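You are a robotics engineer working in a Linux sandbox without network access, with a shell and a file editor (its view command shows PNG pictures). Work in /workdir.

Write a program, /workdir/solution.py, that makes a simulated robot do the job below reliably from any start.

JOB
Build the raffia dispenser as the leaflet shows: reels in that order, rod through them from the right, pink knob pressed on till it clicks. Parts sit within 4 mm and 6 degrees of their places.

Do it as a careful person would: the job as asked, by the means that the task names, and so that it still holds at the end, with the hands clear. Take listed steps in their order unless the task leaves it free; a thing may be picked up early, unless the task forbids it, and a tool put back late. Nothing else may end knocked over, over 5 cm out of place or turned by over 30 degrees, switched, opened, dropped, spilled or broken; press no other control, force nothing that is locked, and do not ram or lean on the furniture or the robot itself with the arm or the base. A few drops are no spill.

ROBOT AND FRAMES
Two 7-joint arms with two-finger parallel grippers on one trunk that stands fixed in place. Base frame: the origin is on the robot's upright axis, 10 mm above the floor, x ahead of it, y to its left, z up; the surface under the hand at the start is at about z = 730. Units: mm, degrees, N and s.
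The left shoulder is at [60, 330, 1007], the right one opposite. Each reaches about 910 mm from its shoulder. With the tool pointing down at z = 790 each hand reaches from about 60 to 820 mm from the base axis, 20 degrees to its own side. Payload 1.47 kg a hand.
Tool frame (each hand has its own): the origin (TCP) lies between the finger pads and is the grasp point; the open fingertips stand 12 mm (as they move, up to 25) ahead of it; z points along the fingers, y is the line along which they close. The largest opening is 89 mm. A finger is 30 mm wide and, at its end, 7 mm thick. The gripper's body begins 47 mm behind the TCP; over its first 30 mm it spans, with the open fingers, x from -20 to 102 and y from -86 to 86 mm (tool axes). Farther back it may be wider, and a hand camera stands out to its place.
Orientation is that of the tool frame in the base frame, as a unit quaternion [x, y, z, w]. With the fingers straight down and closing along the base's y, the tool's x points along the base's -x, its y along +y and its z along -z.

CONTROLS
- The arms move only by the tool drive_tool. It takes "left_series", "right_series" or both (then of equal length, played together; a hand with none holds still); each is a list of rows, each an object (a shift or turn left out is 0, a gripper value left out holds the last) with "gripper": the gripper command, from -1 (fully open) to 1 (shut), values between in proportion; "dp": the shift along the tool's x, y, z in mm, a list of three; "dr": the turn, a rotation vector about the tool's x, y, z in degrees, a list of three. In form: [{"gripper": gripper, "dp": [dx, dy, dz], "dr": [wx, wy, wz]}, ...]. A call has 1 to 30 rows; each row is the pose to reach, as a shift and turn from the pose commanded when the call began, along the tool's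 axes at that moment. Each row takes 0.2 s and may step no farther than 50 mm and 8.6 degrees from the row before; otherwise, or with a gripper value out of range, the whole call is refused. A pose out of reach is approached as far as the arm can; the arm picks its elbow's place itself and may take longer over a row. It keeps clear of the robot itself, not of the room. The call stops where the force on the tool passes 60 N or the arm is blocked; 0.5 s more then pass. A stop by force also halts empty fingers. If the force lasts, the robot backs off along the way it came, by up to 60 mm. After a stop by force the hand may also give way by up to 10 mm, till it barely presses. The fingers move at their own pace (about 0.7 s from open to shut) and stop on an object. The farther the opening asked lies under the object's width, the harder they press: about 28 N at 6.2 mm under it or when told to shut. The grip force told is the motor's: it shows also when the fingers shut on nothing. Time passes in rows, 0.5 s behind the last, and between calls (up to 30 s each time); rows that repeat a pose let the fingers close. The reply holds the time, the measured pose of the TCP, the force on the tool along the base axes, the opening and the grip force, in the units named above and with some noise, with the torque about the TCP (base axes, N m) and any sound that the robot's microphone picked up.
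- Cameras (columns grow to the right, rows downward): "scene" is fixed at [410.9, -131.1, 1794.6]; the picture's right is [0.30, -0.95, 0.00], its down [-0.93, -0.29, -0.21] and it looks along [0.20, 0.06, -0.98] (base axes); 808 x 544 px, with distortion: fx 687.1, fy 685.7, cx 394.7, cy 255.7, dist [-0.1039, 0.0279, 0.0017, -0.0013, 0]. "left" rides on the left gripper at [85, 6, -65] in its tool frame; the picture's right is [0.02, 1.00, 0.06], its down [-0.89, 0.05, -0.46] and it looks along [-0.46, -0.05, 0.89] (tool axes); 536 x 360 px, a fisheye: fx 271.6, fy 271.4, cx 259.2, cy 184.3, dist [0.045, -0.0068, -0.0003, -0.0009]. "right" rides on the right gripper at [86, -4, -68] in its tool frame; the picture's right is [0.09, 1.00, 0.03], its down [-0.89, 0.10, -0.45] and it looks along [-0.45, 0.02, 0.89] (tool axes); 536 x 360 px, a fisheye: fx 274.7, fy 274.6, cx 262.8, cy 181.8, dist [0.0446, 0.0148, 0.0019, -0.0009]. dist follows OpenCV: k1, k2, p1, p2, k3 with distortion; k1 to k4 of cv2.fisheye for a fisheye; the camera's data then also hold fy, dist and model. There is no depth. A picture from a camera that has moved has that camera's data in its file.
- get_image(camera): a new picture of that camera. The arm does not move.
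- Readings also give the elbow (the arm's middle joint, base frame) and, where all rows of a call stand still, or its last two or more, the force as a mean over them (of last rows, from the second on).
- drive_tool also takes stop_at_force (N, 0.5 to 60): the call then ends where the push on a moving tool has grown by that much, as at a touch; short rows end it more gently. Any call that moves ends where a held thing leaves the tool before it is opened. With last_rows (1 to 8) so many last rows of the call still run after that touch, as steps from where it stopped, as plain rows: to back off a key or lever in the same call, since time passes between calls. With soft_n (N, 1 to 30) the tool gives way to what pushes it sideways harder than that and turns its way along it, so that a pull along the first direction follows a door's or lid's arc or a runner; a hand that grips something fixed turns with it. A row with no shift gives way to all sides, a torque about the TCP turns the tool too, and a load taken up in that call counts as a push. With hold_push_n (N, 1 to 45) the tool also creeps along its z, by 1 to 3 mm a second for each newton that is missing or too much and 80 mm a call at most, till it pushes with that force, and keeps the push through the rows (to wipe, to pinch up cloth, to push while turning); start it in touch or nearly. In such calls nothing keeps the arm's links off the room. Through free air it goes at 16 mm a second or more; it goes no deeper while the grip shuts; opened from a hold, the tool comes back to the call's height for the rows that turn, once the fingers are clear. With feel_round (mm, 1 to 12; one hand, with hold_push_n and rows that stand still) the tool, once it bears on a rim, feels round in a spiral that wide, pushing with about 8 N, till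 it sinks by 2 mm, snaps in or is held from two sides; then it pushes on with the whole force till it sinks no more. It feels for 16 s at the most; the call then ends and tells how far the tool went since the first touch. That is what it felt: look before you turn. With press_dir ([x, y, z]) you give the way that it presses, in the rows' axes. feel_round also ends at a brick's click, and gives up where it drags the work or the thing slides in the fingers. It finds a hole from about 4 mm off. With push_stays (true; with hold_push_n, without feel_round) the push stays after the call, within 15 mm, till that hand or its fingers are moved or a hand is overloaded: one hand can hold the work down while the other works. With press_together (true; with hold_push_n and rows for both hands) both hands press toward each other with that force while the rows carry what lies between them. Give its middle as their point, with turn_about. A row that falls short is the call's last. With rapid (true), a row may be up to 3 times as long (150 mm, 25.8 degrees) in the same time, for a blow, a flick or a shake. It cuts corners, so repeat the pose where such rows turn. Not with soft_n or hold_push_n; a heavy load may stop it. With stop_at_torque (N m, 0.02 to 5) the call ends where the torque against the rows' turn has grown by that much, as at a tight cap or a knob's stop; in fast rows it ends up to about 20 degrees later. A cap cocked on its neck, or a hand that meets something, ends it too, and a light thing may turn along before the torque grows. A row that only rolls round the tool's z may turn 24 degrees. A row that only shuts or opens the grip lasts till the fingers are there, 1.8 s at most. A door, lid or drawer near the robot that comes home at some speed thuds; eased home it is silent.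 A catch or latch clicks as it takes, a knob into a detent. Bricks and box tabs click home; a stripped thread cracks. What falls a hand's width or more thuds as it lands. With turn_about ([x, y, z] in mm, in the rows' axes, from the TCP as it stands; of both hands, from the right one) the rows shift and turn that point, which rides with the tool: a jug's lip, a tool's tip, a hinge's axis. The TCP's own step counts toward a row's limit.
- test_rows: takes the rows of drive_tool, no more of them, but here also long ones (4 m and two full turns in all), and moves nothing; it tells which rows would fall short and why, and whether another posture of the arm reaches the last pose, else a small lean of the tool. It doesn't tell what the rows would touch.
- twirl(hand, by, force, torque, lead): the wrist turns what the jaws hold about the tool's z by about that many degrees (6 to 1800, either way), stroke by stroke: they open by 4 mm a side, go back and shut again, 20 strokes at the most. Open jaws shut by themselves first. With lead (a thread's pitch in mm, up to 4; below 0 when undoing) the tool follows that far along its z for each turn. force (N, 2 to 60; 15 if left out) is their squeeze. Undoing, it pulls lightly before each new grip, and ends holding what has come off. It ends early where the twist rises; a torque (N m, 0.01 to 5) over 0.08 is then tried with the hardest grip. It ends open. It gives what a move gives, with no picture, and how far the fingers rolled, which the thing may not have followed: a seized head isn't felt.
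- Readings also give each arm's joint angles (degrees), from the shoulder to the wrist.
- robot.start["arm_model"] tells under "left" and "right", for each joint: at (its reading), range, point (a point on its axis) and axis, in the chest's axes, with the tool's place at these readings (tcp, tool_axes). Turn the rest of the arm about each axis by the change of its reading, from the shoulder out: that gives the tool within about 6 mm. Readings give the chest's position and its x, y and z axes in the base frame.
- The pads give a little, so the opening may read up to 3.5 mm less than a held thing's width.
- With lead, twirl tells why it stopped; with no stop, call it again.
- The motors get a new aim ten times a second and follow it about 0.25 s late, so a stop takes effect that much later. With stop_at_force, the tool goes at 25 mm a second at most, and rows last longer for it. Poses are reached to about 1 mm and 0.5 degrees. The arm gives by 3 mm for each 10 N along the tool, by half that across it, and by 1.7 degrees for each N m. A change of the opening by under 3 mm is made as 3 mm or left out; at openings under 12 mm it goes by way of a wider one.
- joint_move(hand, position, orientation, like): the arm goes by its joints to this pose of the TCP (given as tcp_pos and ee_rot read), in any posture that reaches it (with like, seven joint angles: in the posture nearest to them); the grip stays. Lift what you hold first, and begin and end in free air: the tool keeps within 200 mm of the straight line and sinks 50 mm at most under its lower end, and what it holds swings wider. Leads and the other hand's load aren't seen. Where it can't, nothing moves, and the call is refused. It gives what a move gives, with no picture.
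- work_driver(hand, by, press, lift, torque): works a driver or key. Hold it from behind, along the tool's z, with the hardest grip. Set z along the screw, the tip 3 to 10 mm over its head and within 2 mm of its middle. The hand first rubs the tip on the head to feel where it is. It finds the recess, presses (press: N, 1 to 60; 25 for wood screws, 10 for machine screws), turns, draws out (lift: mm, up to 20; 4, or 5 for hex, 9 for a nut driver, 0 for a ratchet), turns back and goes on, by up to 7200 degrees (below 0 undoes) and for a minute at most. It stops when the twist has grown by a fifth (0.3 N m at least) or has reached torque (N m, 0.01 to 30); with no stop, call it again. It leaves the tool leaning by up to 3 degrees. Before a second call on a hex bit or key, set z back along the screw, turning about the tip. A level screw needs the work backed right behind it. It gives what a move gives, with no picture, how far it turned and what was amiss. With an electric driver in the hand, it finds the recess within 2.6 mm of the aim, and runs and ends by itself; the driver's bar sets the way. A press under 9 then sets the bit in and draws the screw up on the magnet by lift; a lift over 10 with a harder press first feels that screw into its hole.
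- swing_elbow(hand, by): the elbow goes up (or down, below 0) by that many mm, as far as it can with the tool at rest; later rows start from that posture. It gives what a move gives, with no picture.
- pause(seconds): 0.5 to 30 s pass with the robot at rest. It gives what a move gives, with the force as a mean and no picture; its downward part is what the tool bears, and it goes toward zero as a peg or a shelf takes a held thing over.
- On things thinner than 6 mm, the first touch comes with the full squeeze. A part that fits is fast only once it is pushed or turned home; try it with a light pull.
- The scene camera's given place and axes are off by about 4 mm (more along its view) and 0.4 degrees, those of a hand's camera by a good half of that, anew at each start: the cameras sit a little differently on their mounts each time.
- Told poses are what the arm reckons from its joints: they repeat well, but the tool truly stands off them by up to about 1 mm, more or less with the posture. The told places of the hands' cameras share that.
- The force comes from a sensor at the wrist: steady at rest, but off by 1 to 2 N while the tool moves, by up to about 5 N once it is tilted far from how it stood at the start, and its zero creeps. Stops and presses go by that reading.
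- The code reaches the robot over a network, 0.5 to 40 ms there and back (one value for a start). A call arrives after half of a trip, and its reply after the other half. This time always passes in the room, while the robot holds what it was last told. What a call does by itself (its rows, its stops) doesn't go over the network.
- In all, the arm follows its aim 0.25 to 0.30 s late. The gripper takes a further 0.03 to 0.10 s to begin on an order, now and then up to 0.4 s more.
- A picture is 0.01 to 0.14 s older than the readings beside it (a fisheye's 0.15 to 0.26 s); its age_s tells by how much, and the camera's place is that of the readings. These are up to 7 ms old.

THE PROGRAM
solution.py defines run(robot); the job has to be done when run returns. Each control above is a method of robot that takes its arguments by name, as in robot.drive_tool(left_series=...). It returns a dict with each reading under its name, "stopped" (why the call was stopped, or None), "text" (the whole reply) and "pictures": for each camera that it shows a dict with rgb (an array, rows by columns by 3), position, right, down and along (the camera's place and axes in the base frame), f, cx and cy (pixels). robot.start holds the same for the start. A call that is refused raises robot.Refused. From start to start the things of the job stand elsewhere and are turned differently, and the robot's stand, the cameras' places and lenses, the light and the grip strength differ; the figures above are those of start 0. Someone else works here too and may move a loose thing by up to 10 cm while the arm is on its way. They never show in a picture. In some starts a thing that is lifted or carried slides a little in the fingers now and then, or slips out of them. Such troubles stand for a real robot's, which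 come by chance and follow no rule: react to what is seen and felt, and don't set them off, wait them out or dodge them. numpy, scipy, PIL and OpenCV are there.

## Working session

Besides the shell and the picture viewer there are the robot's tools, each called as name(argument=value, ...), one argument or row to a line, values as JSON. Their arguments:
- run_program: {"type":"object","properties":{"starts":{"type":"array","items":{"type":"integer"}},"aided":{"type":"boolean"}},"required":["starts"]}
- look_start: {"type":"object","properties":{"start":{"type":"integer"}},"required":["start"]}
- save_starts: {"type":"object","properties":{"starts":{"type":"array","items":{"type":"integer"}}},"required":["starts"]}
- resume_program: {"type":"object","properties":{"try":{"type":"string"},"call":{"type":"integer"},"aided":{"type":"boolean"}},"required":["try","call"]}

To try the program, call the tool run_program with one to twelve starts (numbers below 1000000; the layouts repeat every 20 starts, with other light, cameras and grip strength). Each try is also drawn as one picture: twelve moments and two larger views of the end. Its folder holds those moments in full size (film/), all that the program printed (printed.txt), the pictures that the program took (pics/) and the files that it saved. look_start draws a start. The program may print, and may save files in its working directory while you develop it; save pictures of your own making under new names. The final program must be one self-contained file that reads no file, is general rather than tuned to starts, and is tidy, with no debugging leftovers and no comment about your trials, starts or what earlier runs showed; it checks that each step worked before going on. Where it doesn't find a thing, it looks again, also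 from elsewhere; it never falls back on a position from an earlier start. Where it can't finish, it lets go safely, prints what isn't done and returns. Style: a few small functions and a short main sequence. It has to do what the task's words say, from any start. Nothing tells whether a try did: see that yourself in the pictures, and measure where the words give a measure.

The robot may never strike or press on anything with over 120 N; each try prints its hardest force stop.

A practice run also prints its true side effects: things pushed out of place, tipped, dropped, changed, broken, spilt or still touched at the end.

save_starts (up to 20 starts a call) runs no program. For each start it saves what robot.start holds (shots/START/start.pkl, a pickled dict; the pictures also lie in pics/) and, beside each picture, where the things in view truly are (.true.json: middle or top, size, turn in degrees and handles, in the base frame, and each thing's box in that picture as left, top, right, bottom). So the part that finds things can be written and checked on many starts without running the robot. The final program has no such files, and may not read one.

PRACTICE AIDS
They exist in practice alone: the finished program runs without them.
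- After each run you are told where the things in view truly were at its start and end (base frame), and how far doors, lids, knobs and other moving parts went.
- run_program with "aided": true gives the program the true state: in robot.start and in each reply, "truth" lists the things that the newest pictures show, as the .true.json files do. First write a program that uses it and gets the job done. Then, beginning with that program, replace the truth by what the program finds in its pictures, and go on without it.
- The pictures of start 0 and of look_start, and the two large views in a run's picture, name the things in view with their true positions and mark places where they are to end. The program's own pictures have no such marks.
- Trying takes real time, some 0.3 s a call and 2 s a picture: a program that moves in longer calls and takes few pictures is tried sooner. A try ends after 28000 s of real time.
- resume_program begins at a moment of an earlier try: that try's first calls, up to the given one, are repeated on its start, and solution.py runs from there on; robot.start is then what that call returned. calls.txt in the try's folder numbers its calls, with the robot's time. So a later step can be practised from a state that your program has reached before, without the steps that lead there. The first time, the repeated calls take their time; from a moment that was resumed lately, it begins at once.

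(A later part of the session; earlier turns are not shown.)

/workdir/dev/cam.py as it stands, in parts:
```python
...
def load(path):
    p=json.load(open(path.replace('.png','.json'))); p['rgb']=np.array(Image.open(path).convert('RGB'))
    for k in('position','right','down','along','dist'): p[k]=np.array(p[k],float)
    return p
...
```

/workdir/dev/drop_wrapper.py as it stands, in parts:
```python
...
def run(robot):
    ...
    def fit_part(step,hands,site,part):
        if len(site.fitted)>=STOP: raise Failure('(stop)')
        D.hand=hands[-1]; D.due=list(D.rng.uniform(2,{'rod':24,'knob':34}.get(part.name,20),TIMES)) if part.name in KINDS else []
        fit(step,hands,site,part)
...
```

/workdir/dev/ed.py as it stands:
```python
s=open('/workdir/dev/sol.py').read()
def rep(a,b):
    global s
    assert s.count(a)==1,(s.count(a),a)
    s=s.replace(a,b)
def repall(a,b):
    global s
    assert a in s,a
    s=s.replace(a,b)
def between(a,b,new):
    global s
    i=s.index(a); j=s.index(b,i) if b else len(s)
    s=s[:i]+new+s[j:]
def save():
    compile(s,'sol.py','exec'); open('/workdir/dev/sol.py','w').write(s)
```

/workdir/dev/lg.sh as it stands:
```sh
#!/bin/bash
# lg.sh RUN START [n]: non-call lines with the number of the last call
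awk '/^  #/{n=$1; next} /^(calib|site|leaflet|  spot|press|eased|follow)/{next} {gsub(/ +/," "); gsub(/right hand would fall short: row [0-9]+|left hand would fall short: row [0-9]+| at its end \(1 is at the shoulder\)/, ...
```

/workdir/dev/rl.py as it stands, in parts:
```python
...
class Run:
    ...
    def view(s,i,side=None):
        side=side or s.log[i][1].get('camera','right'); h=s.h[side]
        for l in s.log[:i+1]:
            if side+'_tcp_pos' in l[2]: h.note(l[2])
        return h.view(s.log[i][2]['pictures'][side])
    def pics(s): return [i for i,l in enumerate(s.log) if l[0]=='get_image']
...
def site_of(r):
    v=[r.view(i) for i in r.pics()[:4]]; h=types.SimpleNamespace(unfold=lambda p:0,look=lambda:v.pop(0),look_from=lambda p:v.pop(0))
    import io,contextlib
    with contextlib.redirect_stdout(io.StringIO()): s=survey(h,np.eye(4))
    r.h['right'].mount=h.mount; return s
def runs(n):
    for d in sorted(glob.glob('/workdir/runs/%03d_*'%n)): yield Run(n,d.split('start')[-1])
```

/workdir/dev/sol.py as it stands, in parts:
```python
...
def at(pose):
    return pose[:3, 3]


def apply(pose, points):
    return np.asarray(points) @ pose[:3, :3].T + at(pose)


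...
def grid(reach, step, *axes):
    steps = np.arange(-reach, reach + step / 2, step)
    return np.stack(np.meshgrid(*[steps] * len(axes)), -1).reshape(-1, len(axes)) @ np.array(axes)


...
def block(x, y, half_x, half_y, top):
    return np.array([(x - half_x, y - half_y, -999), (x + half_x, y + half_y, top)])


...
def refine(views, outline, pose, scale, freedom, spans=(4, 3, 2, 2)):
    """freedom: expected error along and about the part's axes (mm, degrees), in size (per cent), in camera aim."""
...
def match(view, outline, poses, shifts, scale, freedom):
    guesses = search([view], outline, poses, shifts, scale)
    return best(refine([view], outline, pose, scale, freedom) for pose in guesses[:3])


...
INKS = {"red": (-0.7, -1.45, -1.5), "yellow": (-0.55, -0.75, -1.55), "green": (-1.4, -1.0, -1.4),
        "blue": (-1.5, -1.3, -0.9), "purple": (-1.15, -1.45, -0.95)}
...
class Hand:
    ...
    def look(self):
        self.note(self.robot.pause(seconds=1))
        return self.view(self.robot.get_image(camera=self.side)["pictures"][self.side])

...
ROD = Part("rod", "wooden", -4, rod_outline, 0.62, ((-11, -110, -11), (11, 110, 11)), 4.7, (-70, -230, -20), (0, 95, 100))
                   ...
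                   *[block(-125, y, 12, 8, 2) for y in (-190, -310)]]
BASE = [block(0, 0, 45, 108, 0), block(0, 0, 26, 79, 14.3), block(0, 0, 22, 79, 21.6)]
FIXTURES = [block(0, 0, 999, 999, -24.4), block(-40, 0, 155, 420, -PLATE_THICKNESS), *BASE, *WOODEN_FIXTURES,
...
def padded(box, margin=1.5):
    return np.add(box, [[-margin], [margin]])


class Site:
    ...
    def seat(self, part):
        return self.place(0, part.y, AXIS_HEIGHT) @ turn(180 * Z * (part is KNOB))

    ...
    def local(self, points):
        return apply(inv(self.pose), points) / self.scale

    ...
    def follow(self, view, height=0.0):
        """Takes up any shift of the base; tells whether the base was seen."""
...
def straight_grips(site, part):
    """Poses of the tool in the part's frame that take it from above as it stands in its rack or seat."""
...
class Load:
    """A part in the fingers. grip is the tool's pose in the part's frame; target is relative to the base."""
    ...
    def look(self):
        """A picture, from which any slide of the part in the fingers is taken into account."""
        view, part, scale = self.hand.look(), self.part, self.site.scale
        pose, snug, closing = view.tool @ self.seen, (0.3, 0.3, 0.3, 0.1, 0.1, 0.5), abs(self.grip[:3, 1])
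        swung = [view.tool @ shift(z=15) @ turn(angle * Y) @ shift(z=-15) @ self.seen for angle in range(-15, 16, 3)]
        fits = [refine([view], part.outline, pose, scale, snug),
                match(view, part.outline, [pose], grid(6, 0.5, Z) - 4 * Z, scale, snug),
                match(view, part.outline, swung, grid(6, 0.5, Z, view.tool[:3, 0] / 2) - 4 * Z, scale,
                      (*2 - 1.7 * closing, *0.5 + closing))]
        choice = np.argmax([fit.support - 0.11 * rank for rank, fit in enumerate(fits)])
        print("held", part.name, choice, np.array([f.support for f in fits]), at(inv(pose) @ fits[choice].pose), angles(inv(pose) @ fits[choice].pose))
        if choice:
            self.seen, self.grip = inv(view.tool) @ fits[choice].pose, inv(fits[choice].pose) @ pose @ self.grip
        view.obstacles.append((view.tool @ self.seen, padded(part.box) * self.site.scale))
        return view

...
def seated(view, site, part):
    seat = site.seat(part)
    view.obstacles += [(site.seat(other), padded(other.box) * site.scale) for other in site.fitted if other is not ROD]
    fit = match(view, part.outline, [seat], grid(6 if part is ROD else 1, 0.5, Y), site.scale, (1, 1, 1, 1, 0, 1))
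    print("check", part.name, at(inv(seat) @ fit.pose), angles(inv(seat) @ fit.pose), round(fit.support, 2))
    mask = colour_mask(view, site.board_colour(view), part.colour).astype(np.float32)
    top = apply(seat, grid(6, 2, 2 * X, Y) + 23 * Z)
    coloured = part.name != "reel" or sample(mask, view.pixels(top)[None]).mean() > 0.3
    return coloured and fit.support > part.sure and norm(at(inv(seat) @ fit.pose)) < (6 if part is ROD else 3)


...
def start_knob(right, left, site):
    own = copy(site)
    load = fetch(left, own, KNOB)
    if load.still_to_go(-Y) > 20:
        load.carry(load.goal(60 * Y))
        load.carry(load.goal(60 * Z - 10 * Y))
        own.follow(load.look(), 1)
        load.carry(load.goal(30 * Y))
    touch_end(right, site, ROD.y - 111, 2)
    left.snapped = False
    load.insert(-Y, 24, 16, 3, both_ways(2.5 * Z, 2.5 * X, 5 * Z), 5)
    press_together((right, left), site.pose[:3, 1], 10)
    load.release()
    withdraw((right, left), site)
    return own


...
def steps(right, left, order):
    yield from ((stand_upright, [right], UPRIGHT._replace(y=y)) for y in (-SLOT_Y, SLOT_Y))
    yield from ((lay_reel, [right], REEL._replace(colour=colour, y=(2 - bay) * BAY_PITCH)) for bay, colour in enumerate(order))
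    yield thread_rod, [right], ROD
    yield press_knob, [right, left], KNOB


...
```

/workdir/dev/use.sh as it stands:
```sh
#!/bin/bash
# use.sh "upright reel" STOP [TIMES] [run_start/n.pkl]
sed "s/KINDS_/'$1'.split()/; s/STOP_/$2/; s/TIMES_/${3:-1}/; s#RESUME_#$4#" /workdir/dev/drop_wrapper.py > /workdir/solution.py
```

```bash
cd /workdir; dev/lg.sh 20 0 400 | cut -c1-125
```

```text
 KEEP 8 2
#10 close knob [-124.67 71.08 -0.43] [ 0. 0. -0.38] 0.77
#10 plan 0 [0 4] [0. 0.77] [(0, -44), (12, 128)]
#18 gripped knob [-0.25 1.06 -0.07] [-0.04 -0. -0.17] 0.89
#22 RETRY knob the part slipped out of the fingers
#31 check knob [-0.37 2.11 0.06] [-0.09 -0. 0.16] 0.31
#49 truth [-19. 154. -5.] tilt 90 err [1. 0.2 0.1]
#49 examined knob [-18.86 150.72 8. ] [-17.61 153.92 -4.38] [-0.33 -0.94 0.01 -0. 0.01 1. ] 0.84 3
#49 plan 0 [2 4] [0.08 0.77] [(6, 106), (12, 128)]
#57 gripped knob [-0.29 0.25 -0.36] [-0.03 0. -0.03] 0.63
#65 held knob 0 [0.66 0.66 0.68] [-0.07 0.09 0.09] [-0. 0. 0.05]
#67 RETRY knob the part slipped out of the fingers
#76 check knob [-0.05 0.16 0. ] [-0.04 0. -0.13] 0.37
#94 truth [ 5. 132. -5.] tilt 90 err [ 0.3 -0. 0.7]
#94 examined knob [ 3.36 128.74 8. ] [ 5.61 132.35 -3.78] [-0.05 -1. -0.02 0.01 -0.02 1. ] 0.72 3
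#94 plan 0 [4 4] [0.21 0.77] [(11, 123), (12, 128)]
#102 gripped knob [-0.34 0.64 0.05] [-0.02 -0. -0.04] 0.83
#110 held knob 0 [0.71 0.74 0.77] [0.02 0.06 0.01] [-0. -0. 0.02]
#115 touch -1.6511067625632234
#117 RETRY knob the part slipped out of the fingers
#126 check knob [ 0.08 2.36 -0.22] [-0.07 -0. 0.12] 0.32
#144 truth [ 3. 138. -3.] tilt 180 err [ 0.8 0.1 -0.4]
#144 examined knob [ 1.1 135.82 8. ] [ 3.64 138.48 -3.88] [ 0.01 0.01 1. -0.7 0.72 0. ] 0.9 3
#144 plan 5 [0 0] [3.75 1. ] [(60, -9), (30, 116)]
#152 gripped knob [ 0.45 -0.64 -0.06] [-0.07 0. 0.18] 0.68
#156 RETRY knob the part slipped out of the fingers
#165 check knob [-0.22 2.22 -0.03] [-0.06 -0. 0.19] 0.36
#183 truth [-21. 239. -5.] tilt 90 err [ 0.8 0.1 -0.1]
#183 examined knob [-20.14 236.96 8. ] [-19.82 239.37 -4.58] [ 0.53 0.85 -0.01 -0.01 0.01 1. ] 0.8 3
#183 plan 0 [0 4] [0. 0.77] [(1, -92), (12, 128)]
#191 gripped knob [-0.22 0.19 -0.37] [-0.01 0. -0.11] 0.81
#200 held knob 0 [0.8 0.78 0.82] [-0.07 0.04 -0.01] [-0. -0. 0.]
#205 touch -1.4931766075060406
#208 insert knob [0. 0. 0.] 0.3
#224 touch -1.8709189550679302
#227 touch 0.15118342203995028
#250 check knob [ 0.04 -0.78 -0.31] [0.12 0. 0.06] 0.7
```

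```bash
cd /workdir/dev; sed -i 's/ROD.y - 111/ROD.y - 109.5/' sol.py; sed -i "s/D.rng.uniform(2,{'rod':24,'knob':34}.get(part.name,20),TIMES)/D.rng.uniform(2,{'rod':24,'knob':34}.get(part.name,20),TIMES) if TIMES else [36,16,6]/" drop_wrapper.py; ./use.sh "rod" 8 0 015_start0/7.pkl
```

```text
(no output)
```

resume_program(
  try="015_start0",
  call=192,
  aided=true,
)

```text
start 0: the program ran to its end; ended at 373 s after 63 calls; force stops 0; side effects: none; picture: runs/021_start0/film.png
truly, at the start (base frame, mm): dispenser upright middle [727.0, 13.0, 778.0], turned 176.0 degrees; dispenser upright middle [732.0, 84.0, 778.0], turned 176.0 degrees; red raffia reel middle [570.0, 72.0, 767.0], turned -175.0 degrees; yellow raffia reel middle [562.0, -42.0, 767.0], turned -175.0 degrees; green raffia reel middle [578.0, 185.0, 767.0], turned -174.0 degrees; blue raffia reel middle [566.0, 15.0, 767.0], turned -175.0 degrees; purple raffia reel middle [574.0, 129.0, 767.0], turned -174.0 degrees; dispenser rod middle [535.0, -413.0, 758.0], turned -87.0 degrees; end knob middle [558.0, -96.0, 753.0], turned -94.0 degrees; raffia dispenser project board middle [633.0, -170.0, 743.0], turned -94.0 degrees; dispenser base middle [671.0, -173.0, 756.0], turned -94.0 degrees
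truly, at the end (base frame, mm): dispenser upright middle [678.0, -91.0, 778.0], turned 175.0 degrees; dispenser upright middle [666.0, -254.0, 778.0], turned 175.0 degrees; red raffia reel middle [677.0, -116.0, 782.0], turned -4.0 degrees; yellow raffia reel middle [675.0, -144.0, 782.0], turned 175.0 degrees; green raffia reel middle [672.0, -173.0, 783.0], turned 175.0 degrees; blue raffia reel middle [670.0, -202.0, 782.0], turned -4.0 degrees; purple raffia reel middle [668.0, -231.0, 782.0], turned 175.0 degrees; dispenser rod middle [672.0, -177.0, 782.0], turned 176.0 degrees; end knob middle [559.0, -96.0, 753.0], turned -150.0 degrees; dispenser base middle [672.0, -173.0, 756.0], turned -95.0 degrees; raffia dispenser project board middle [634.0, -170.0, 743.0], turned -94.0 degrees; raffia dispenser leaflet middle [929.0, -189.0, 863.0], turned -92.0 degrees
FAIL (stop)
```

```bash
cd /workdir; dev/lg.sh 21 0 400 | cut -c1-125
```

```text
 KEEP 7 2
#9 close rod [-124.33 -262.57 4.43] [0. 0. 0.24] 0.85
#9 plan 0 [0 0] [0. 0.] [(0, 77), (0, 50)]
#17 gripped rod [ 0.04 -0.75 -0.49] [-0.16 -0. 0.26] 0.8
#22 held rod 0 [0.83 0.8 0.85] [ 0.04 -0.01 -0.09] [-0. -0. -0.05]
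#24 RETRY rod the part slipped out of the fingers
#30 check rod [-0.51 6.43 -0.04] [ 0.01 0. -0.1 ] 0.19
#47 truth [ 0. -47. 30.] tilt 91 err [ 0.1 0.2 -1.1]
#47 examined rod [ 3. -162.56 8. ] [ 0.54 -46.68 29.17] [-0. 1. -0.02 0.01 0.02 1. ] 0.78 3
#47 plan 0 [0 0] [0. 0.] [(1, 54), (0, 50)]
#55 gripped rod [-0.2 -0.79 0.64] [-0.02 0. 0.4 ] 0.39
#57 RETRY rod the part slipped out of the fingers
#63 check rod [-0.25 -0.11 -0.06] [ 0.02 0. -0.31] 0.9
#63 KEEP 8 63
```

```bash
cd /workdir/dev; ./use.sh "" 9; head -c 300 ../runs/018_start96/printed.txt; ls ../runs/018_start96 ../runs/018_start96/film | tr '\n' ' '
```

```text
The dispenser is not finished: the pink knob could not be fitted: it is nowhere to be seen
../runs/018_start96: calls.txt film film.png pics printed.txt solution.py  ../runs/018_start96/film: 00_0s.png 01_27s.png 02_66s.png 03_90s.png 04_133s.png 05_166s.png 06_233s.png 07_291s.png 08_400s.png 09_495s.png 10_643s.png 11_708s.png 
```

run_program(
  starts=[94,96,97,104,101,103,106,108,112,113],
  aided=true,
)

```text
start 94: the program ran to its end; ended at 382 s after 304 calls; force stops 0; side effects: none; picture: runs/022_start94/film.png
truly, at the start (base frame, mm): dispenser upright middle [488.0, 67.0, 791.0], turned 177.0 degrees; dispenser upright middle [491.0, 138.0, 791.0], turned 177.0 degrees; red raffia reel middle [327.0, 122.0, 780.0], turned -178.0 degrees; yellow raffia reel middle [322.0, 7.0, 780.0], turned 23.0 degrees; green raffia reel middle [332.0, 237.0, 780.0], turned -178.0 degrees; blue raffia reel middle [325.0, 64.0, 780.0], turned 89.0 degrees; purple raffia reel middle [330.0, 179.0, 780.0], turned -178.0 degrees; dispenser rod middle [305.0, -369.0, 770.0], turned -23.0 degrees; end knob middle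 [319.0, -49.0, 766.0], turned -94.0 degrees; dispenser base middle [436.0, -123.0, 769.0], turned -93.0 degrees; raffia dispenser project board middle [398.0, -121.0, 755.0], turned -93.0 degrees; yellow t-shirt middle [564.0, 428.0, 778.0], its own corners (two of the hem, then the upper outer ends) [[503.0, 406.0, 744.0], [555.0, 451.0, 744.0], [669.0, 413.0, 744.0], [586.0, 388.0, 744.0]], the middle of its top edge [578.0, 406.0, 819.0], 17% lying open; raffia dispenser leaflet middle [704.0, -202.0, 875.0], turned -89.0 degrees
truly, at the end (base frame, mm): dispenser upright middle [440.0, -41.0, 791.0], turned 177.0 degrees; dispenser upright middle [433.0, -205.0, 791.0], turned 177.0 degrees; red raffia reel middle [439.0, -65.0, 795.0], turned -3.0 degrees; yellow raffia reel middle [438.0, -93.0, 795.0], turned -3.0 degrees; green raffia reel middle [436.0, -123.0, 795.0], turned 178.0 degrees; blue raffia reel middle [435.0, -152.0, 795.0], turned 177.0 degrees; purple raffia reel middle [434.0, -181.0, 795.0], turned -3.0 degrees; dispenser rod middle [437.0, -126.0, 795.0], turned -3.0 degrees; end knob middle [442.0, -22.0, 795.0], turned -2.0 degrees; dispenser base middle [436.0, -123.0, 769.0], turned -93.0 degrees; raffia dispenser project board middle [398.0, -121.0, 755.0], turned -93.0 degrees; raffia dispenser leaflet middle [704.0, -202.0, 875.0], turned -89.0 degrees; yellow t-shirt middle [564.0, 428.0, 778.0], its own corners (two of the hem, then the upper outer ends) [[503.0, 406.0, 744.0], [555.0, 451.0, 744.0], [669.0, 413.0, 744.0], [586.0, 388.0, 744.0]], the middle of its top edge [578.0, 406.0, 819.0], 17% lying open

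start 96: the program ran to its end; ended at 441 s after 313 calls; force stops 0; side effects: none; picture: runs/022_start96/film.png
truly, at the start (base frame, mm): dispenser upright middle [509.0, -38.0, 780.0], turned -175.0 degrees; dispenser upright middle [503.0, 37.0, 780.0], turned -175.0 degrees; red raffia reel middle [336.0, -2.0, 769.0], turned -172.0 degrees; yellow raffia reel middle [346.0, -122.0, 769.0], turned -173.0 degrees; green raffia reel middle [326.0, 117.0, 769.0], turned -170.0 degrees; blue raffia reel middle [341.0, -62.0, 769.0], turned -94.0 degrees; purple raffia reel middle [331.0, 57.0, 769.0], turned -172.0 degrees; dispenser rod middle [379.0, -512.0, 759.0], turned -54.0 degrees; end knob middle [351.0, -179.0, 754.0], turned -84.0 degrees; dispenser base middle [481.0, -240.0, 758.0], turned -85.0 degrees; raffia dispenser project board middle [441.0, -244.0, 743.0], turned -85.0 degrees; yellow t-shirt middle [535.0, 323.0, 765.0], its own corners (two of the hem, then the upper outer ends) [[477.0, 293.0, 731.0], [524.0, 344.0, 731.0], [641.0, 321.0, 731.0], [562.0, 285.0, 731.0]], the middle of its top edge [552.0, 302.0, 807.0], 17% lying open; raffia dispenser leaflet middle [756.0, -206.0, 863.0], turned -84.0 degrees
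truly, at the end (base frame, mm): dispenser upright middle [473.0, -154.0, 780.0], turned 5.0 degrees; dispenser upright middle [488.0, -325.0, 780.0], turned -175.0 degrees; red raffia reel middle [475.0, -178.0, 785.0], turned 0.0 degrees; yellow raffia reel middle [478.0, -208.0, 785.0], turned -153.0 degrees; green raffia reel middle [480.0, -239.0, 785.0], turned -163.0 degrees; blue raffia reel middle [483.0, -269.0, 785.0], turned -167.0 degrees; purple raffia reel middle [486.0, -300.0, 785.0], turned -169.0 degrees; dispenser rod middle [481.0, -244.0, 785.0], turned -175.0 degrees; end knob middle [472.0, -135.0, 785.0], turned -178.0 degrees; dispenser base middle [481.0, -240.0, 758.0], turned -85.0 degrees; raffia dispenser project board middle [441.0, -244.0, 743.0], turned -85.0 degrees; raffia dispenser leaflet middle [756.0, -206.0, 863.0], turned -84.0 degrees; yellow t-shirt middle [535.0, 323.0, 765.0], its own corners (two of the hem, then the upper outer ends) [[477.0, 293.0, 731.0], [524.0, 344.0, 731.0], [641.0, 321.0, 731.0], [562.0, 285.0, 731.0]], the middle of its top edge [552.0, 302.0, 807.0], 17% lying open
RETRY upright the part slipped out of the fingers

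start 97: the program ran to its end; ended at 374 s after 278 calls; force stops 0; side effects: none; picture: runs/022_start97/film.png
truly, at the start (base frame, mm): dispenser upright middle [689.0, 13.0, 788.0], turned 173.0 degrees; dispenser upright middle [698.0, 87.0, 788.0], turned 173.0 degrees; red raffia reel middle [528.0, 82.0, 777.0], turned -178.0 degrees; yellow raffia reel middle [514.0, -35.0, 777.0], turned -178.0 degrees; green raffia reel middle [543.0, 200.0, 777.0], turned -178.0 degrees; blue raffia reel middle [521.0, 23.0, 777.0], turned -178.0 degrees; purple raffia reel middle [535.0, 141.0, 777.0], turned -178.0 degrees; dispenser rod middle [468.0, -421.0, 767.0], turned -90.0 degrees; end knob middle [508.0, -92.0, 762.0], turned -97.0 degrees; raffia dispenser project board middle [582.0, -173.0, 751.0], turned -97.0 degrees; dispenser base middle [621.0, -178.0, 765.0], turned -97.0 degrees
truly, at the end (base frame, mm): dispenser upright middle [632.0, -93.0, 788.0], turned 173.0 degrees; dispenser upright middle [612.0, -261.0, 788.0], turned 173.0 degrees; red raffia reel middle [629.0, -116.0, 793.0], turned -7.0 degrees; yellow raffia reel middle [625.0, -146.0, 793.0], turned -7.0 degrees; green raffia reel middle [622.0, -176.0, 793.0], turned 173.0 degrees; blue raffia reel middle [618.0, -206.0, 793.0], turned -7.0 degrees; purple raffia reel middle [615.0, -236.0, 793.0], turned -7.0 degrees; dispenser rod middle [622.0, -181.0, 792.0], turned 173.0 degrees; end knob middle [634.0, -74.0, 792.0], turned 173.0 degrees; dispenser base middle [622.0, -177.0, 765.0], turned -97.0 degrees; raffia dispenser project board middle [582.0, -173.0, 751.0], turned -97.0 degrees; raffia dispenser leaflet middle [837.0, -291.0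, 871.0], turned -97.0 degrees; yellow t-shirt middle [789.0, 363.0, 773.0], its own corners (two of the hem, then the upper outer ends) [[726.0, 345.0, 740.0], [782.0, 386.0, 739.0], [893.0, 339.0, 740.0], [808.0, 321.0, 739.0]], the middle of its top edge [802.0, 339.0, 815.0], 17% lying open

start 104: the program ran to its end; ended at 391 s after 298 calls; force stops 0; side effects: none; picture: runs/022_start104/film.png
truly, at the start (base frame, mm): dispenser upright middle [525.0, 116.0, 790.0], turned -176.0 degrees; dispenser upright middle [520.0, 186.0, 790.0], turned -176.0 degrees; red raffia reel middle [363.0, 152.0, 779.0], turned -126.0 degrees; yellow raffia reel middle [371.0, 41.0, 779.0], turned -127.0 degrees; green raffia reel middle [356.0, 264.0, 779.0], turned -125.0 degrees; blue raffia reel middle [367.0, 96.0, 779.0], turned -127.0 degrees; purple raffia reel middle [360.0, 208.0, 779.0], turned -126.0 degrees; dispenser rod middle [396.0, -325.0, 770.0], turned -80.0 degrees; end knob middle [375.0, -13.0, 765.0], turned -86.0 degrees; dispenser base middle [495.0, -72.0, 769.0], turned -86.0 degrees; raffia dispenser project board middle [458.0, -75.0, 755.0], turned -86.0 degrees; raffia dispenser leaflet middle [787.0, -136.0, 876.0], turned -74.0 degrees; yellow t-shirt middle [562.0, 490.0, 778.0], its own corners (two of the hem, then the upper outer ends) [[503.0, 461.0, 744.0], [551.0, 511.0, 744.0], [668.0, 486.0, 744.0], [588.0, 452.0, 744.0]], the middle of its top edge [579.0, 469.0, 820.0], 17% lying open
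truly, at the end (base frame, mm): dispenser upright middle [500.0, -151.0, 790.0], turned -177.0 degrees; dispenser upright middle [491.0, 9.0, 790.0], turned -177.0 degrees; red raffia reel middle [492.0, -14.0, 794.0], turned -169.0 degrees; yellow raffia reel middle [494.0, -42.0, 794.0], turned -166.0 degrees; green raffia reel middle [496.0, -70.0, 794.0], turned -168.0 degrees; blue raffia reel middle [497.0, -99.0, 794.0], turned -176.0 degrees; purple raffia reel middle [499.0, -127.0, 794.0], turned -177.0 degrees; dispenser rod middle [496.0, -76.0, 794.0], turned -177.0 degrees; end knob middle [490.0, 26.0, 794.0], turned 4.0 degrees; dispenser base middle [496.0, -71.0, 769.0], turned -87.0 degrees; raffia dispenser project board middle [458.0, -75.0, 755.0], turned -86.0 degrees; yellow t-shirt middle [562.0, 490.0, 778.0], its own corners (two of the hem, then the upper outer ends) [[503.0, 461.0, 744.0], [551.0, 511.0, 744.0], [668.0, 486.0, 744.0], [588.0, 452.0, 744.0]], the middle of its top edge [579.0, 469.0, 820.0], 17% lying open; raffia dispenser leaflet middle [787.0, -136.0, 876.0], turned -74.0 degrees

start 101: the program ran to its end; ended at 402 s after 314 calls; force stops 0; side effects: none; picture: runs/022_start101/film.png
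truly, at the start (base frame, mm): dispenser upright middle [697.0, -1.0, 788.0], turned -180.0 degrees; dispenser upright middle [696.0, 74.0, 788.0], turned -180.0 degrees; red raffia reel middle [528.0, 49.0, 776.0], turned -178.0 degrees; yellow raffia reel middle [529.0, -63.0, 777.0], turned -93.0 degrees; green raffia reel middle [528.0, 167.0, 777.0], turned 97.0 degrees; blue raffia reel middle [528.0, -11.0, 776.0], turned -177.0 degrees; purple raffia reel middle [528.0, 108.0, 776.0], turned -179.0 degrees; dispenser rod middle [529.0, -459.0, 767.0], turned -66.0 degrees; end knob middle [529.0, -127.0, 762.0], turned -93.0 degrees; raffia dispenser project board middle [613.0, -199.0, 751.0], turned -90.0 degrees; dispenser base middle [652.0, -198.0, 765.0], turned -90.0 degrees
truly, at the end (base frame, mm): dispenser upright middle [653.0, -113.0, 788.0], turned 180.0 degrees; dispenser upright middle [654.0, -283.0, 788.0], turned -180.0 degrees; red raffia reel middle [653.0, -137.0, 792.0], turned -180.0 degrees; yellow raffia reel middle [653.0, -168.0, 792.0], turned -1.0 degrees; green raffia reel middle [653.0, -198.0, 792.0], turned 0.0 degrees; blue raffia reel middle [653.0, -228.0, 792.0], turned -180.0 degrees; purple raffia reel middle [653.0, -258.0, 792.0], turned -176.0 degrees; dispenser rod middle [654.0, -202.0, 792.0], turned 0.0 degrees; end knob middle [653.0, -94.0, 792.0], turned -180.0 degrees; dispenser base middle [653.0, -198.0, 765.0], turned -90.0 degrees; raffia dispenser project board middle [613.0, -198.0, 751.0], turned -90.0 degrees; raffia dispenser leaflet middle [929.0, -260.0, 871.0], turned -95.0 degrees; yellow t-shirt middle [753.0, 358.0, 773.0], its own corners (two of the hem, then the upper outer ends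) [[693.0, 333.0, 739.0], [744.0, 380.0, 739.0], [859.0, 347.0, 739.0], [778.0, 319.0, 739.0]], the middle of its top edge [769.0, 336.0, 815.0], 17% lying open

start 103: the program ran to its end; ended at 360 s after 279 calls; force stops 0; side effects: none; picture: runs/022_start103/film.png
truly, at the start (base frame, mm): dispenser upright middle [526.0, 31.0, 785.0], turned -174.0 degrees; dispenser upright middle [518.0, 104.0, 785.0], turned -174.0 degrees; red raffia reel middle [356.0, 62.0, 774.0], turned -132.0 degrees; yellow raffia reel middle [369.0, -54.0, 774.0], turned 110.0 degrees; green raffia reel middle [344.0, 178.0, 774.0], turned -132.0 degrees; blue raffia reel middle [362.0, 4.0, 774.0], turned -131.0 degrees; purple raffia reel middle [350.0, 120.0, 774.0], turned -132.0 degrees; dispenser rod middle [410.0, -434.0, 764.0], turned -33.0 degrees; end knob middle [375.0, -110.0, 759.0], turned -85.0 degrees; dispenser base middle [503.0, -167.0, 763.0], turned -84.0 degrees; raffia dispenser project board middle [464.0, -171.0, 749.0], turned -84.0 degrees; yellow t-shirt middle [545.0, 397.0, 771.0], its own corners (two of the hem, then the upper outer ends) [[488.0, 366.0, 737.0], [533.0, 419.0, 737.0], [651.0, 398.0, 737.0], [573.0, 361.0, 737.0]], the middle of its top edge [563.0, 377.0, 813.0], 17% lying open; raffia dispenser leaflet middle [755.0, -50.0, 869.0], turned -92.0 degrees
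truly, at the end (base frame, mm): dispenser upright middle [495.0, -83.0, 785.0], turned -174.0 degrees; dispenser upright middle [512.0, -249.0, 785.0], turned -174.0 degrees; red raffia reel middle [498.0, -108.0, 789.0], turned 6.0 degrees; yellow raffia reel middle [501.0, -137.0, 789.0], turned 6.0 degrees; green raffia reel middle [504.0, -167.0, 789.0], turned 6.0 degrees; blue raffia reel middle [507.0, -197.0, 789.0], turned -168.0 degrees; purple raffia reel middle [510.0, -225.0, 789.0], turned 6.0 degrees; dispenser rod middle [504.0, -170.0, 789.0], turned -174.0 degrees; end knob middle [494.0, -65.0, 789.0], turned 6.0 degrees; dispenser base middle [504.0, -167.0, 763.0], turned -84.0 degrees; raffia dispenser project board middle [465.0, -171.0, 749.0], turned -84.0 degrees; raffia dispenser leaflet middle [755.0, -50.0, 869.0], turned -92.0 degrees; yellow t-shirt middle [545.0, 397.0, 771.0], its own corners (two of the hem, then the upper outer ends) [[488.0, 366.0, 737.0], [533.0, 419.0, 737.0], [651.0, 398.0, 737.0], [573.0, 361.0, 737.0]], the middle of its top edge [563.0, 377.0, 813.0], 17% lying open

start 106: the program ran to its end; ended at 375 s after 289 calls; force stops 0; side effects: none; picture: runs/022_start106/film.png
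truly, at the start (base frame, mm): dispenser upright middle [661.0, 14.0, 785.0], turned 179.0 degrees; dispenser upright middle [662.0, 87.0, 785.0], turned 179.0 degrees; red raffia reel middle [497.0, 65.0, 774.0], turned -160.0 degrees; yellow raffia reel middle [495.0, -52.0, 774.0], turned -164.0 degrees; green raffia reel middle [498.0, 182.0, 774.0], turned -154.0 degrees; blue raffia reel middle [496.0, 7.0, 774.0], turned -162.0 degrees; purple raffia reel middle [497.0, 123.0, 774.0], turned -157.0 degrees; dispenser rod middle [490.0, -434.0, 764.0], turned -84.0 degrees; end knob middle [494.0, -101.0, 760.0], turned -178.0 degrees; raffia dispenser project board middle [576.0, -179.0, 749.0], turned -91.0 degrees; dispenser base middle [615.0, -180.0, 763.0], turned -91.0 degrees
truly, at the end (base frame, mm): dispenser upright middle [614.0, -264.0, 785.0], turned 179.0 degrees; dispenser upright middle [617.0, -97.0, 785.0], turned 179.0 degrees; red raffia reel middle [617.0, -121.0, 790.0], turned -1.0 degrees; yellow raffia reel middle [616.0, -151.0, 790.0], turned -1.0 degrees; green raffia reel middle [616.0, -180.0, 790.0], turned -1.0 degrees; blue raffia reel middle [615.0, -211.0, 790.0], turned -1.0 degrees; purple raffia reel middle [615.0, -241.0, 790.0], turned -1.0 degrees; dispenser rod middle [616.0, -185.0, 790.0], turned 179.0 degrees; end knob middle [618.0, -79.0, 790.0], turned -1.0 degrees; dispenser base middle [616.0, -181.0, 763.0], turned -91.0 degrees; raffia dispenser project board middle [576.0, -179.0, 749.0], turned -91.0 degrees; raffia dispenser leaflet middle [845.0, -142.0, 869.0], turned -90.0 degrees; yellow t-shirt middle [724.0, 375.0, 771.0], its own corners (two of the hem, then the upper outer ends) [[664.0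, 351.0, 738.0], [715.0, 398.0, 738.0], [830.0, 363.0, 738.0], [748.0, 336.0, 737.0]], the middle of its top edge [740.0, 353.0, 813.0], 17% lying open

start 108: the program ran to its end; ended at 429 s after 337 calls; force stops 0; side effects: none; picture: runs/022_start108/film.png
truly, at the start (base frame, mm): dispenser upright middle [565.0, 1.0, 790.0], turned 179.0 degrees; dispenser upright middle [566.0, 70.0, 790.0], turned 179.0 degrees; red raffia reel middle [407.0, 49.0, 779.0], turned -2.0 degrees; yellow raffia reel middle [406.0, -62.0, 779.0], turned -3.0 degrees; green raffia reel middle [409.0, 161.0, 779.0], turned -2.0 degrees; blue raffia reel middle [407.0, -6.0, 779.0], turned -2.0 degrees; purple raffia reel middle [408.0, 114.0, 779.0], turned -9.0 degrees; dispenser rod middle [400.0, -428.0, 770.0], turned -31.0 degrees; end knob middle [405.0, -116.0, 765.0], turned -94.0 degrees; dispenser base middle [520.0, -185.0, 768.0], turned -91.0 degrees; raffia dispenser project board middle [483.0, -184.0, 755.0], turned -91.0 degrees; yellow t-shirt middle [632.0, 370.0, 778.0], its own corners (two of the hem, then the upper outer ends) [[572.0, 346.0, 744.0], [623.0, 392.0, 744.0], [738.0, 357.0, 744.0], [656.0, 330.0, 744.0]], the middle of its top edge [648.0, 348.0, 819.0], 17% lying open; raffia dispenser leaflet middle [804.0, -130.0, 875.0], turned -84.0 degrees
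truly, at the end (base frame, mm): dispenser upright middle [523.0, -104.0, 790.0], turned 179.0 degrees; dispenser upright middle [520.0, -264.0, 790.0], turned 179.0 degrees; red raffia reel middle [523.0, -126.0, 794.0], turned 179.0 degrees; yellow raffia reel middle [522.0, -155.0, 794.0], turned 179.0 degrees; green raffia reel middle [521.0, -183.0, 794.0], turned 180.0 degrees; blue raffia reel middle [521.0, -212.0, 794.0], turned -1.0 degrees; purple raffia reel middle [520.0, -241.0, 794.0], turned -3.0 degrees; dispenser rod middle [522.0, -187.0, 794.0], turned -1.0 degrees; end knob middle [524.0, -86.0, 794.0], turned -1.0 degrees; dispenser base middle [521.0, -184.0, 768.0], turned -91.0 degrees; raffia dispenser project board middle [483.0, -184.0, 755.0], turned -91.0 degrees; raffia dispenser leaflet middle [804.0, -130.0, 875.0], turned -84.0 degrees; yellow t-shirt middle [632.0, 370.0, 778.0], its own corners (two of the hem, then the upper outer ends) [[572.0, 346.0, 744.0], [623.0, 392.0, 744.0], [738.0, 357.0, 744.0], [656.0, 330.0, 744.0]], the middle of its top edge [648.0, 348.0, 819.0], 17% lying open
RETRY knob the fingers missed the knob

start 112: the program ran to its end; ended at 400 s after 310 calls; force stops 0; side effects: none; picture: runs/022_start112/film.png
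truly, at the start (base frame, mm): dispenser upright middle [690.0, 22.0, 797.0], turned -177.0 degrees; dispenser upright middle [686.0, 95.0, 797.0], turned -177.0 degrees; red raffia reel middle [523.0, 62.0, 786.0], turned -174.0 degrees; yellow raffia reel middle [529.0, -54.0, 786.0], turned -175.0 degrees; green raffia reel middle [517.0, 175.0, 786.0], turned 85.0 degrees; blue raffia reel middle [526.0, 4.0, 786.0], turned -175.0 degrees; purple raffia reel middle [520.0, 120.0, 786.0], turned -171.0 degrees; dispenser rod middle [549.0, -435.0, 776.0], turned -35.0 degrees; end knob middle [532.0, -110.0, 771.0], turned -90.0 degrees; raffia dispenser project board middle [618.0, -176.0, 761.0], turned -87.0 degrees; dispenser base middle [657.0, -174.0, 775.0], turned -87.0 degrees
truly, at the end (base frame, mm): dispenser upright middle [662.0, -256.0, 797.0], turned -177.0 degrees; dispenser upright middle [654.0, -89.0, 797.0], turned -177.0 degrees; red raffia reel middle [655.0, -113.0, 802.0], turned 3.0 degrees; yellow raffia reel middle [656.0, -143.0, 801.0], turned -170.0 degrees; green raffia reel middle [658.0, -174.0, 801.0], turned -170.0 degrees; blue raffia reel middle [659.0, -202.0, 801.0], turned -170.0 degrees; purple raffia reel middle [661.0, -232.0, 801.0], turned 3.0 degrees; dispenser rod middle [658.0, -177.0, 801.0], turned -177.0 degrees; end knob middle [653.0, -71.0, 801.0], turned -177.0 degrees; dispenser base middle [658.0, -173.0, 775.0], turned -87.0 degrees; raffia dispenser project board middle [618.0, -176.0, 761.0], turned -87.0 degrees; raffia dispenser leaflet middle [939.0, -199.0, 881.0], turned -103.0 degrees; yellow t-shirt middle [730.0, 387.0, 783.0], its own corners (two of the hem, then the upper outer ends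) [[671.0, 359.0, 749.0], [719.0, 409.0, 749.0], [836.0, 382.0, 749.0], [756.0, 349.0, 749.0]], the middle of its top edge [747.0, 366.0, 825.0], 17% lying open

start 113: the program ran to its end; ended at 446 s after 340 calls; force stops 0; side effects: none; picture: runs/022_start113/film.png
truly, at the start (base frame, mm): dispenser upright middle [575.0, 9.0, 782.0], turned 178.0 degrees; dispenser upright middle [578.0, 84.0, 782.0], turned 178.0 degrees; red raffia reel middle [408.0, 66.0, 771.0], turned -171.0 degrees; yellow raffia reel middle [403.0, -53.0, 771.0], turned -173.0 degrees; green raffia reel middle [413.0, 185.0, 771.0], turned -168.0 degrees; blue raffia reel middle [405.0, 6.0, 771.0], turned 88.0 degrees; purple raffia reel middle [410.0, 126.0, 771.0], turned -170.0 degrees; dispenser rod middle [387.0, -444.0, 761.0], turned -51.0 degrees; end knob middle [401.0, -111.0, 756.0], turned -90.0 degrees; dispenser base middle [522.0, -188.0, 759.0], turned -92.0 degrees; raffia dispenser project board middle [482.0, -186.0, 745.0], turned -92.0 degrees; yellow t-shirt middle [646.0, 364.0, 767.0], its own corners (two of the hem, then the upper outer ends) [[585.0, 342.0, 733.0], [638.0, 387.0, 733.0], [751.0, 349.0, 733.0], [669.0, 324.0, 733.0]], the middle of its top edge [661.0, 341.0, 809.0], 17% lying open; raffia dispenser leaflet middle [814.0, -225.0, 865.0], turned -94.0 degrees
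truly, at the end (base frame, mm): dispenser upright middle [527.0, -101.0, 782.0], turned 178.0 degrees; dispenser upright middle [520.0, -272.0, 782.0], turned 178.0 degrees; red raffia reel middle [525.0, -125.0, 787.0], turned 178.0 degrees; yellow raffia reel middle [524.0, -155.0, 787.0], turned -178.0 degrees; green raffia reel middle [523.0, -186.0, 787.0], turned -2.0 degrees; blue raffia reel middle [522.0, -216.0, 787.0], turned -2.0 degrees; purple raffia reel middle [520.0, -247.0, 787.0], turned -2.0 degrees; dispenser rod middle [523.0, -190.0, 787.0], turned 177.0 degrees; end knob middle [528.0, -82.0, 787.0], turned 177.0 degrees; dispenser base middle [523.0, -186.0, 759.0], turned -92.0 degrees; raffia dispenser project board middle [483.0, -186.0, 745.0], turned -92.0 degrees; raffia dispenser leaflet middle [814.0, -225.0, 865.0], turned -94.0 degrees; yellow t-shirt middle [646.0, 364.0, 767.0], its own corners (two of the hem, then the upper outer ends) [[585.0, 342.0, 733.0], [638.0, 387.0, 733.0], [751.0, 349.0, 733.0], [669.0, 324.0, 733.0]], the middle of its top edge [661.0, 341.0, 809.0], 17% lying open
RETRY reel the part slipped out of the fingers
```

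```bash
cd /workdir; cp dev/sol.py dev/sol_v7.py; for k in 94 96 97 104 101 103 106 108 112 113; do echo == $k; dev/lg.sh 22 $k 400 | awk '/insert/{if($NF>2.5||$0!~/\[0\. 0\. 0\.\]/)print; next} /held/{if($4!=0)print; next} /check/{if($NF<0.62)print; next} /close/{if($NF<0.6)print; next} /RETRY|examined|test|REFUSED/{print}' | cut -c1-100; done
```

```text
== 94
#260 insert knob [0. 0. 0.] 2.6
== 96
#60 RETRY upright the part slipped out of the fingers
#65 check upright [ 0.42 -0.9 0.15] [ 0.06 -0. 0.21] 0.08
#68 check upright [ 0.12 -1.27 0.25] [-0.8 0. 0.26] 0.27
#85 examined upright [ 55.72 175.49 8. ] [ 45.56 199.55 31.36] [-0.01 -1. 0. -0. 0. 1. ] 0.85 3
#131 check reel [-0.03 -0.07 -0.66] [ 0.81 -0. 0.13] 0.52
#296 insert knob [0. 0. 0.] 4.1
== 97
#147 check reel [ 0.48 -0.41 -0.63] [0.64 0. 0.04] 0.52
== 104
#94 check reel [ 0.41 -0.04 -0.62] [ 0.62 -0. 0.13] 0.55
== 101
#95 check reel [-0.02 -0.13 -0.55] [ 0.81 -0. -0. ] 0.55
== 103
#147 check reel [ 0.11 -0.62 -0.59] [ 0.86 -0. -0.02] 0.5
== 106
#62 held upright 2 [0.59 0.64 0.93] [-2.37 0.16 1.22] [ 0.58 -2.69 -0.18]
#65 insert upright [0. 0. 0.] 13.6
#67 held upright 1 [0.88 1. 0.9 ] [ 0.12 0. -0.95] [ 0.01 -0. 0.11]
#71 insert upright [0. 1.2 0. ] 11.0
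#76 insert upright [-0. -1.2 -0. ] 1.8
#126 held reel 2 [0.3 0.6 0.73] [ 0.01 -0.29 2.77] [ 0.54 0. -0.02]
#152 held reel 2 [0.12 0.51 0.69] [-0.03 -0.64 2.38] [ 0.99 0.01 -0.05]
== 108
#240 RETRY knob the fingers missed the knob
#249 check knob [-0.79 -0.6 0.44] [ 0.03 -0. -0.13] 0.27
#267 examined knob [-129.36 25.57 8. ] [-125.49 27.38 -5.7 ] [-0.05 1. -0.02 -0.01 0.02 1. ] 0.86 3
== 112
#88 held reel 2 [0.22 0.35 0.61] [ -0.17 2.48 -11.79] [ 2.55 -0.01 0.05]
#91 insert reel [0. 0. 0.] 21.5
#97 insert reel [-0. -1.5 -0. ] 21.6
#99 held reel 2 [0.35 0.42 0.58] [-0.08 -2.44 -4.56] [ 0.15 -0. 0.02]
#102 insert reel [0. 1.5 0. ] 0.5
#152 held reel 1 [0.48 0.7 0.73] [ 0. -0.03 2.19] [ 0.03 -0. 0.04]
#178 held reel 2 [0.24 0.32 0.76] [ 0.04 -0.65 4.42] [ 2.19 0.04 -0.02]
== 113
#98 check reel [-0.1 -0.04 -0.45] [ 0.49 -0. 0.08] 0.55
#142 RETRY reel the part slipped out of the fingers
#147 check reel [ 0.32 -2.8 -0.04] [0.44 0.01 0.33] 0.45
#150 check reel [-0.93 0.5 -0.74] [-0.23 -0. -0.06] 0.53
#167 examined reel [-122.01 346.53 8. ] [-124. 357.12 15.47] [ 0. 1. 0.01 0.01 -0.01 1. ] 0.73 3
#180 held reel 2 [0.23 0.32 0.53] [ 0.23 -4.1 3.21] [ 5.37 0.03 -0.08]
```

```bash
cd /workdir/dev; cat > t19.py <<'EOF'
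from rl import *
def track(k,name,a,b,side='right',intool=True):
    r=Run(22,k); site=site_of(r); print('==',k,name)
    for i in r.pics():
        if a<=i<=b and r.log[i][1]['camera']==side:
            v=r.view(i)
            for t in r.log[i][2]['truth']:
                if name in t['name'] and norm(t['centre']-at(v.tool))<(60 if intool else 999): print(i,((t['centre']-at(v.tool))@site.pose[:3,:3]).round(1) if intool else site.local(t['centre']).round(1),t['tilt'])
track(112,'red',75,103); track(112,'green',135,155);track(112,'blue',165,180); track(106,'upright',50,78); track(106,'yellow r',110,128); track(113,'green',168,182); track(108,'knob',220,270,'left',False)
EOF
python t19.py; grep -E "^  #(23[5-9]|240) " ../runs/022_start108/out.txt | sed 's/ j\[[^]]*\]//' | cut -c1-120
```

```text
== 112 red
83 [ -0.2   1.1 -11.2] 90
88 [ -0.5   1.  -28.4] 90
93 [  0.2   0.4 -28.1] 92
99 [  0.    0.4 -28. ] 92
== 112 green
147 [ -0.2   1.6 -10.8] 90
152 [-0.3  1.6 -9. ] 90
== 112 blue
173 [ -0.4   1.2 -11.2] 90
178 [ 0.2  0.8 -6.5] 90
== 106 upright
57 [  3.6   0.7 -33.2] 0
62 [  3.7   0.8 -33.8] 1
67 [  1.9   0.3 -34.3] 2
73 [  2.5   0.2 -33.8] 2
== 106 yellow r
121 [ 0.5  1.3 -9.7] 90
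126 [ 0.4  1.3 -6.6] 90
== 113 green
175 [  0.4   2.  -11.1] 90
180 [ 0.2  0.6 -5.2] 90
== 108 knob
231 [-125.2   71.5   -0.6] 90
234 [-125.2   71.5   -0.6] 90
254 [-123.5   29.6   -4.9] 90
258 [-123.5   29.6   -4.9] 90
263 [-123.5   29.6   -4.9] 90
267 [-123.5   29.6   -4.9] 90
  #237 drive t298.3 l [404.5,-127.0,856.0] F[0.3,0.0,-0.1] o31.2 g0.0 
  #238 drive t299.2 l [404.3,-126.2,830.9] F[-0.4,0.0,0.3] o31.2 g0.0 
  #239 drive t301.8 l [404.4,-126.8,784.7] F[-0.3,0.3,0.1] o30.8 g0.1 
  #240 drive t302.9 l [404.3,-126.5,786.1] F[-0.1,0.5,0.3] o0.0 g22.4 
```

```bash
cd /workdir/dev; cat > e.py <<'EOF'
from ed import *
rep('grid(6, 0.5, Z) - 4 * Z','grid(16, 0.5, Z) - 7 * Z')
rep('grid(6, 0.5, Z, view.tool[:3, 0] / 2) - 4 * Z','grid(16, 0.8, Z, 0.7 * view.tool[:3, 0]) - 7 * Z')
rep('''    view.obstacles += [(site.seat(other), padded(other.box) * site.scale) for other in site.fitted if other is not ROD]
''','''    view.obstacles += [(site.seat(other), padded(other.box) * site.scale) for other in site.fitted if other is not ROD]
    view.obstacles.append((site.pose, TROUGH * site.scale))
''')
rep('BASE = [block(0, 0, 45, 108, 0), block(0, 0, 26, 79, 14.3), block(0, 0, 22, 79, 21.6)]','''TROUGH = block(0, 0, 22, 79, 21.6)
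BASE = [block(0, 0, 45, 108, 0), block(0, 0, 26, 79, 14.3), TROUGH]''')
save()
EOF
python e.py; cat > t20.py <<'EOF'
# slide detection vs truth, seated supports on run 22
from rl import *
import re
from collections import defaultdict
S=defaultdict(list); n0=0
for r in runs(22):
    site_of(r); txt=open(r.dir+'/out.txt').read().split('KEEP')[1:]; parts=[p for _,_,p in steps(0,0,list(INKS))]
    for k,(blk,part) in enumerate(zip(txt,parts)):
        site=pickle.load(open(r.dir+'/%d.pkl'%k,'rb'))[6]; site.fitted=parts[:k]; n=0; load=None
        for l in blk.split('\n'):
            m=re.match(r'  #(\d+)',l); b=io.StringIO()
            if m: n=int(m[1]); continue
            def true(v):
                T=[t['centre'] for t in r.log[n][2]['truth'] if part.name in t['name']]; return apply(inv(v.tool),min(T,key=lambda c:norm(c-at(v.tool))))
            with contextlib.redirect_stdout(b):
                if l.startswith('plan'): gi=int(l.split()[1])
                if l.startswith('gripped'):
                    v=r.view(n); load=Load.__new__(Load); load.site,load.part=site,part; load.grip=straight_grips(site,part)[gi]
                    fit = refine([v], part.outline, v.tool @ inv(load.grip), site.scale, (1, 1, 1, 0.4, 0.4, 0.7), (6, 4, 3, 2, 2)); load.seen=inv(v.tool)@fit.pose
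                    c=(0,0,-6.3*(k<2)); t0=true(v); s0=apply(load.seen,c)
                if l.startswith('held'):
                    v=r.view(n); load.hand=types.SimpleNamespace(look=lambda:v); load.look(); e=apply(load.seen,c)-s0; t=true(v)-t0
                if l.startswith('check'):
                    v=r.view(n); site.follow(copy(v)); ok=seated(v,site,part); S[part.name].append(float(b.getvalue().split()[-1])*(1 if ok else -1))
            if l.startswith('held'):
                if norm(e)>1.2 or norm(t)>1.8: print(r.dir[-3:],n,part.name,'est',e.round(1),'true',t.round(1),b.getvalue().split(']')[0][-18:])
                else: n0+=1
print(n0,'quiet')
for k,v in S.items(): print(k,np.sort(v)[:9])
EOF
python t20.py
```

```text
101 252 knob est [0. 0. 0.] true [0.4 2.1 0.4]  0 [0.65 0.65 0.75
106 62 upright est [ 2.1  0.2 -2.2] true [0.2 0.2 0.6]  2 [0.59 0.64 0.93
106 67 upright est [ 2.1  0.2 -2.2] true [0.5 0.  0.9]  0 [0.93 0.98 0.89
106 73 upright est [ 2.1  0.2 -2.2] true [-0.2 -0.1  0.5]  0 [0.98 0.98 0.92
106 126 reel est [-0.   0.  -3.1] true [-0.  -0.2 -3.1]  1 [0.3  0.69 0.73
106 152 reel est [-0.  -0.  -3.1] true [-1.   0.6 -2.9]  1 [0.12 0.63 0.68
108 285 knob est [0. 0. 0.] true [ 1.9  1.9 -0.8]  0 [0.69 0.69 0.8 
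112 88 reel est [ 0.3 -0.2 16.5] true [-0.2 -0.3 17.2]  1 [0.22 0.67 0.74
112 93 reel est [ 0.3 -0.2 16.5] true [ 0.5  0.4 16.9]  0 [0.52 0.33 0.49
112 99 reel est [ 0.3 -0.2 16.5] true [ 0.5  0.3 16.8]  0 [0.56 0.56 0.56
112 152 reel est [ 0.2  0.  -2.5] true [ 0.  -0.1 -1.8]  1 [0.48 0.68 0.72
112 178 reel est [ 0.1  0.1 -4.9] true [-0.4  0.7 -4.7]  1 [0.24 0.71 0.76
113 180 reel est [-0.1  0.1 -7. ] true [-1.2 -0.3 -5.9]  1 [0.23 0.74 0.71
81 quiet
upright [-0.25 -0.06  0.88  0.9   0.9   0.91  0.91  0.92  0.93]
reel [-0.53 -0.5  -0.31  0.55  0.55  0.57  0.57  0.68  0.71]
rod [0.75 0.8  0.87 0.9  0.9  0.9  0.9  0.9  0.95]
knob [-0.27  0.73  0.73  0.77  0.82  0.82  0.84  0.84  0.84]
```

```bash
cd /workdir; dev/lg.sh 22 106 400 | sed -n 7,18p | cut -c1-100; for n in upright reel rod knob; do cat runs/022_*/out.txt | grep "^gripped $n" | tr -d '[]' | awk -v n=$n '{for(i=3;i<=9;i++){s[i]+=$i;q[i]+=$i*$i};c++} END{printf "%s",n; for(i=3;i<=9;i++) printf " %.2f±%.2f",s[i]/c,sqrt(q[i]/c-(s[i]/c)^2); print ""}'; done
```

```text
#42 check upright [-0.12 -0.19 0.39] [ 0.06 -0. -0.27] 0.91
#42 KEEP 1 42
#49 close upright [ 44.73 275.13 31.88] [0. 0. 0.25] 0.82
#49 plan 15 [0 0] [0.16 0.16] [(12, 115), (12, 126)]
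#57 gripped upright [0.85 0.17 0.43] [-0.41 -0.04 0.27] 0.87
#62 held upright 2 [0.59 0.64 0.93] [-2.37 0.16 1.22] [ 0.58 -2.69 -0.18]
#65 insert upright [0. 0. 0.] 13.6
#67 held upright 1 [0.88 1. 0.9 ] [ 0.12 0. -0.95] [ 0.01 -0. 0.11]
#71 insert upright [0. 1.2 0. ] 11.0
#73 held upright 0 [0.97 0.97 0.9 ] [ 0.14 -0.01 0.12] [-0.02 -0. 0.05]
#76 insert upright [-0. -1.2 -0. ] 1.8
#80 check upright [ 0.18 -1.06 0.76] [-0.15 0. -0.12] 0.97
upright 0.26±0.40 0.34±0.14 0.05±0.29 -0.27±0.22 -0.00±0.02 0.18±0.14 0.82±0.07
reel 0.29±0.07 0.23±0.28 0.14±0.36 0.26±0.11 0.00±0.00 -0.06±0.13 0.63±0.09
rod -0.26±0.46 -0.54±0.59 -0.21±0.22 -0.10±0.07 0.00±0.00 0.36±0.25 0.84±0.04
knob -0.34±0.07 0.53±0.18 -0.34±0.28 -0.03±0.02 0.00±0.00 -0.03±0.06 0.84±0.07
```

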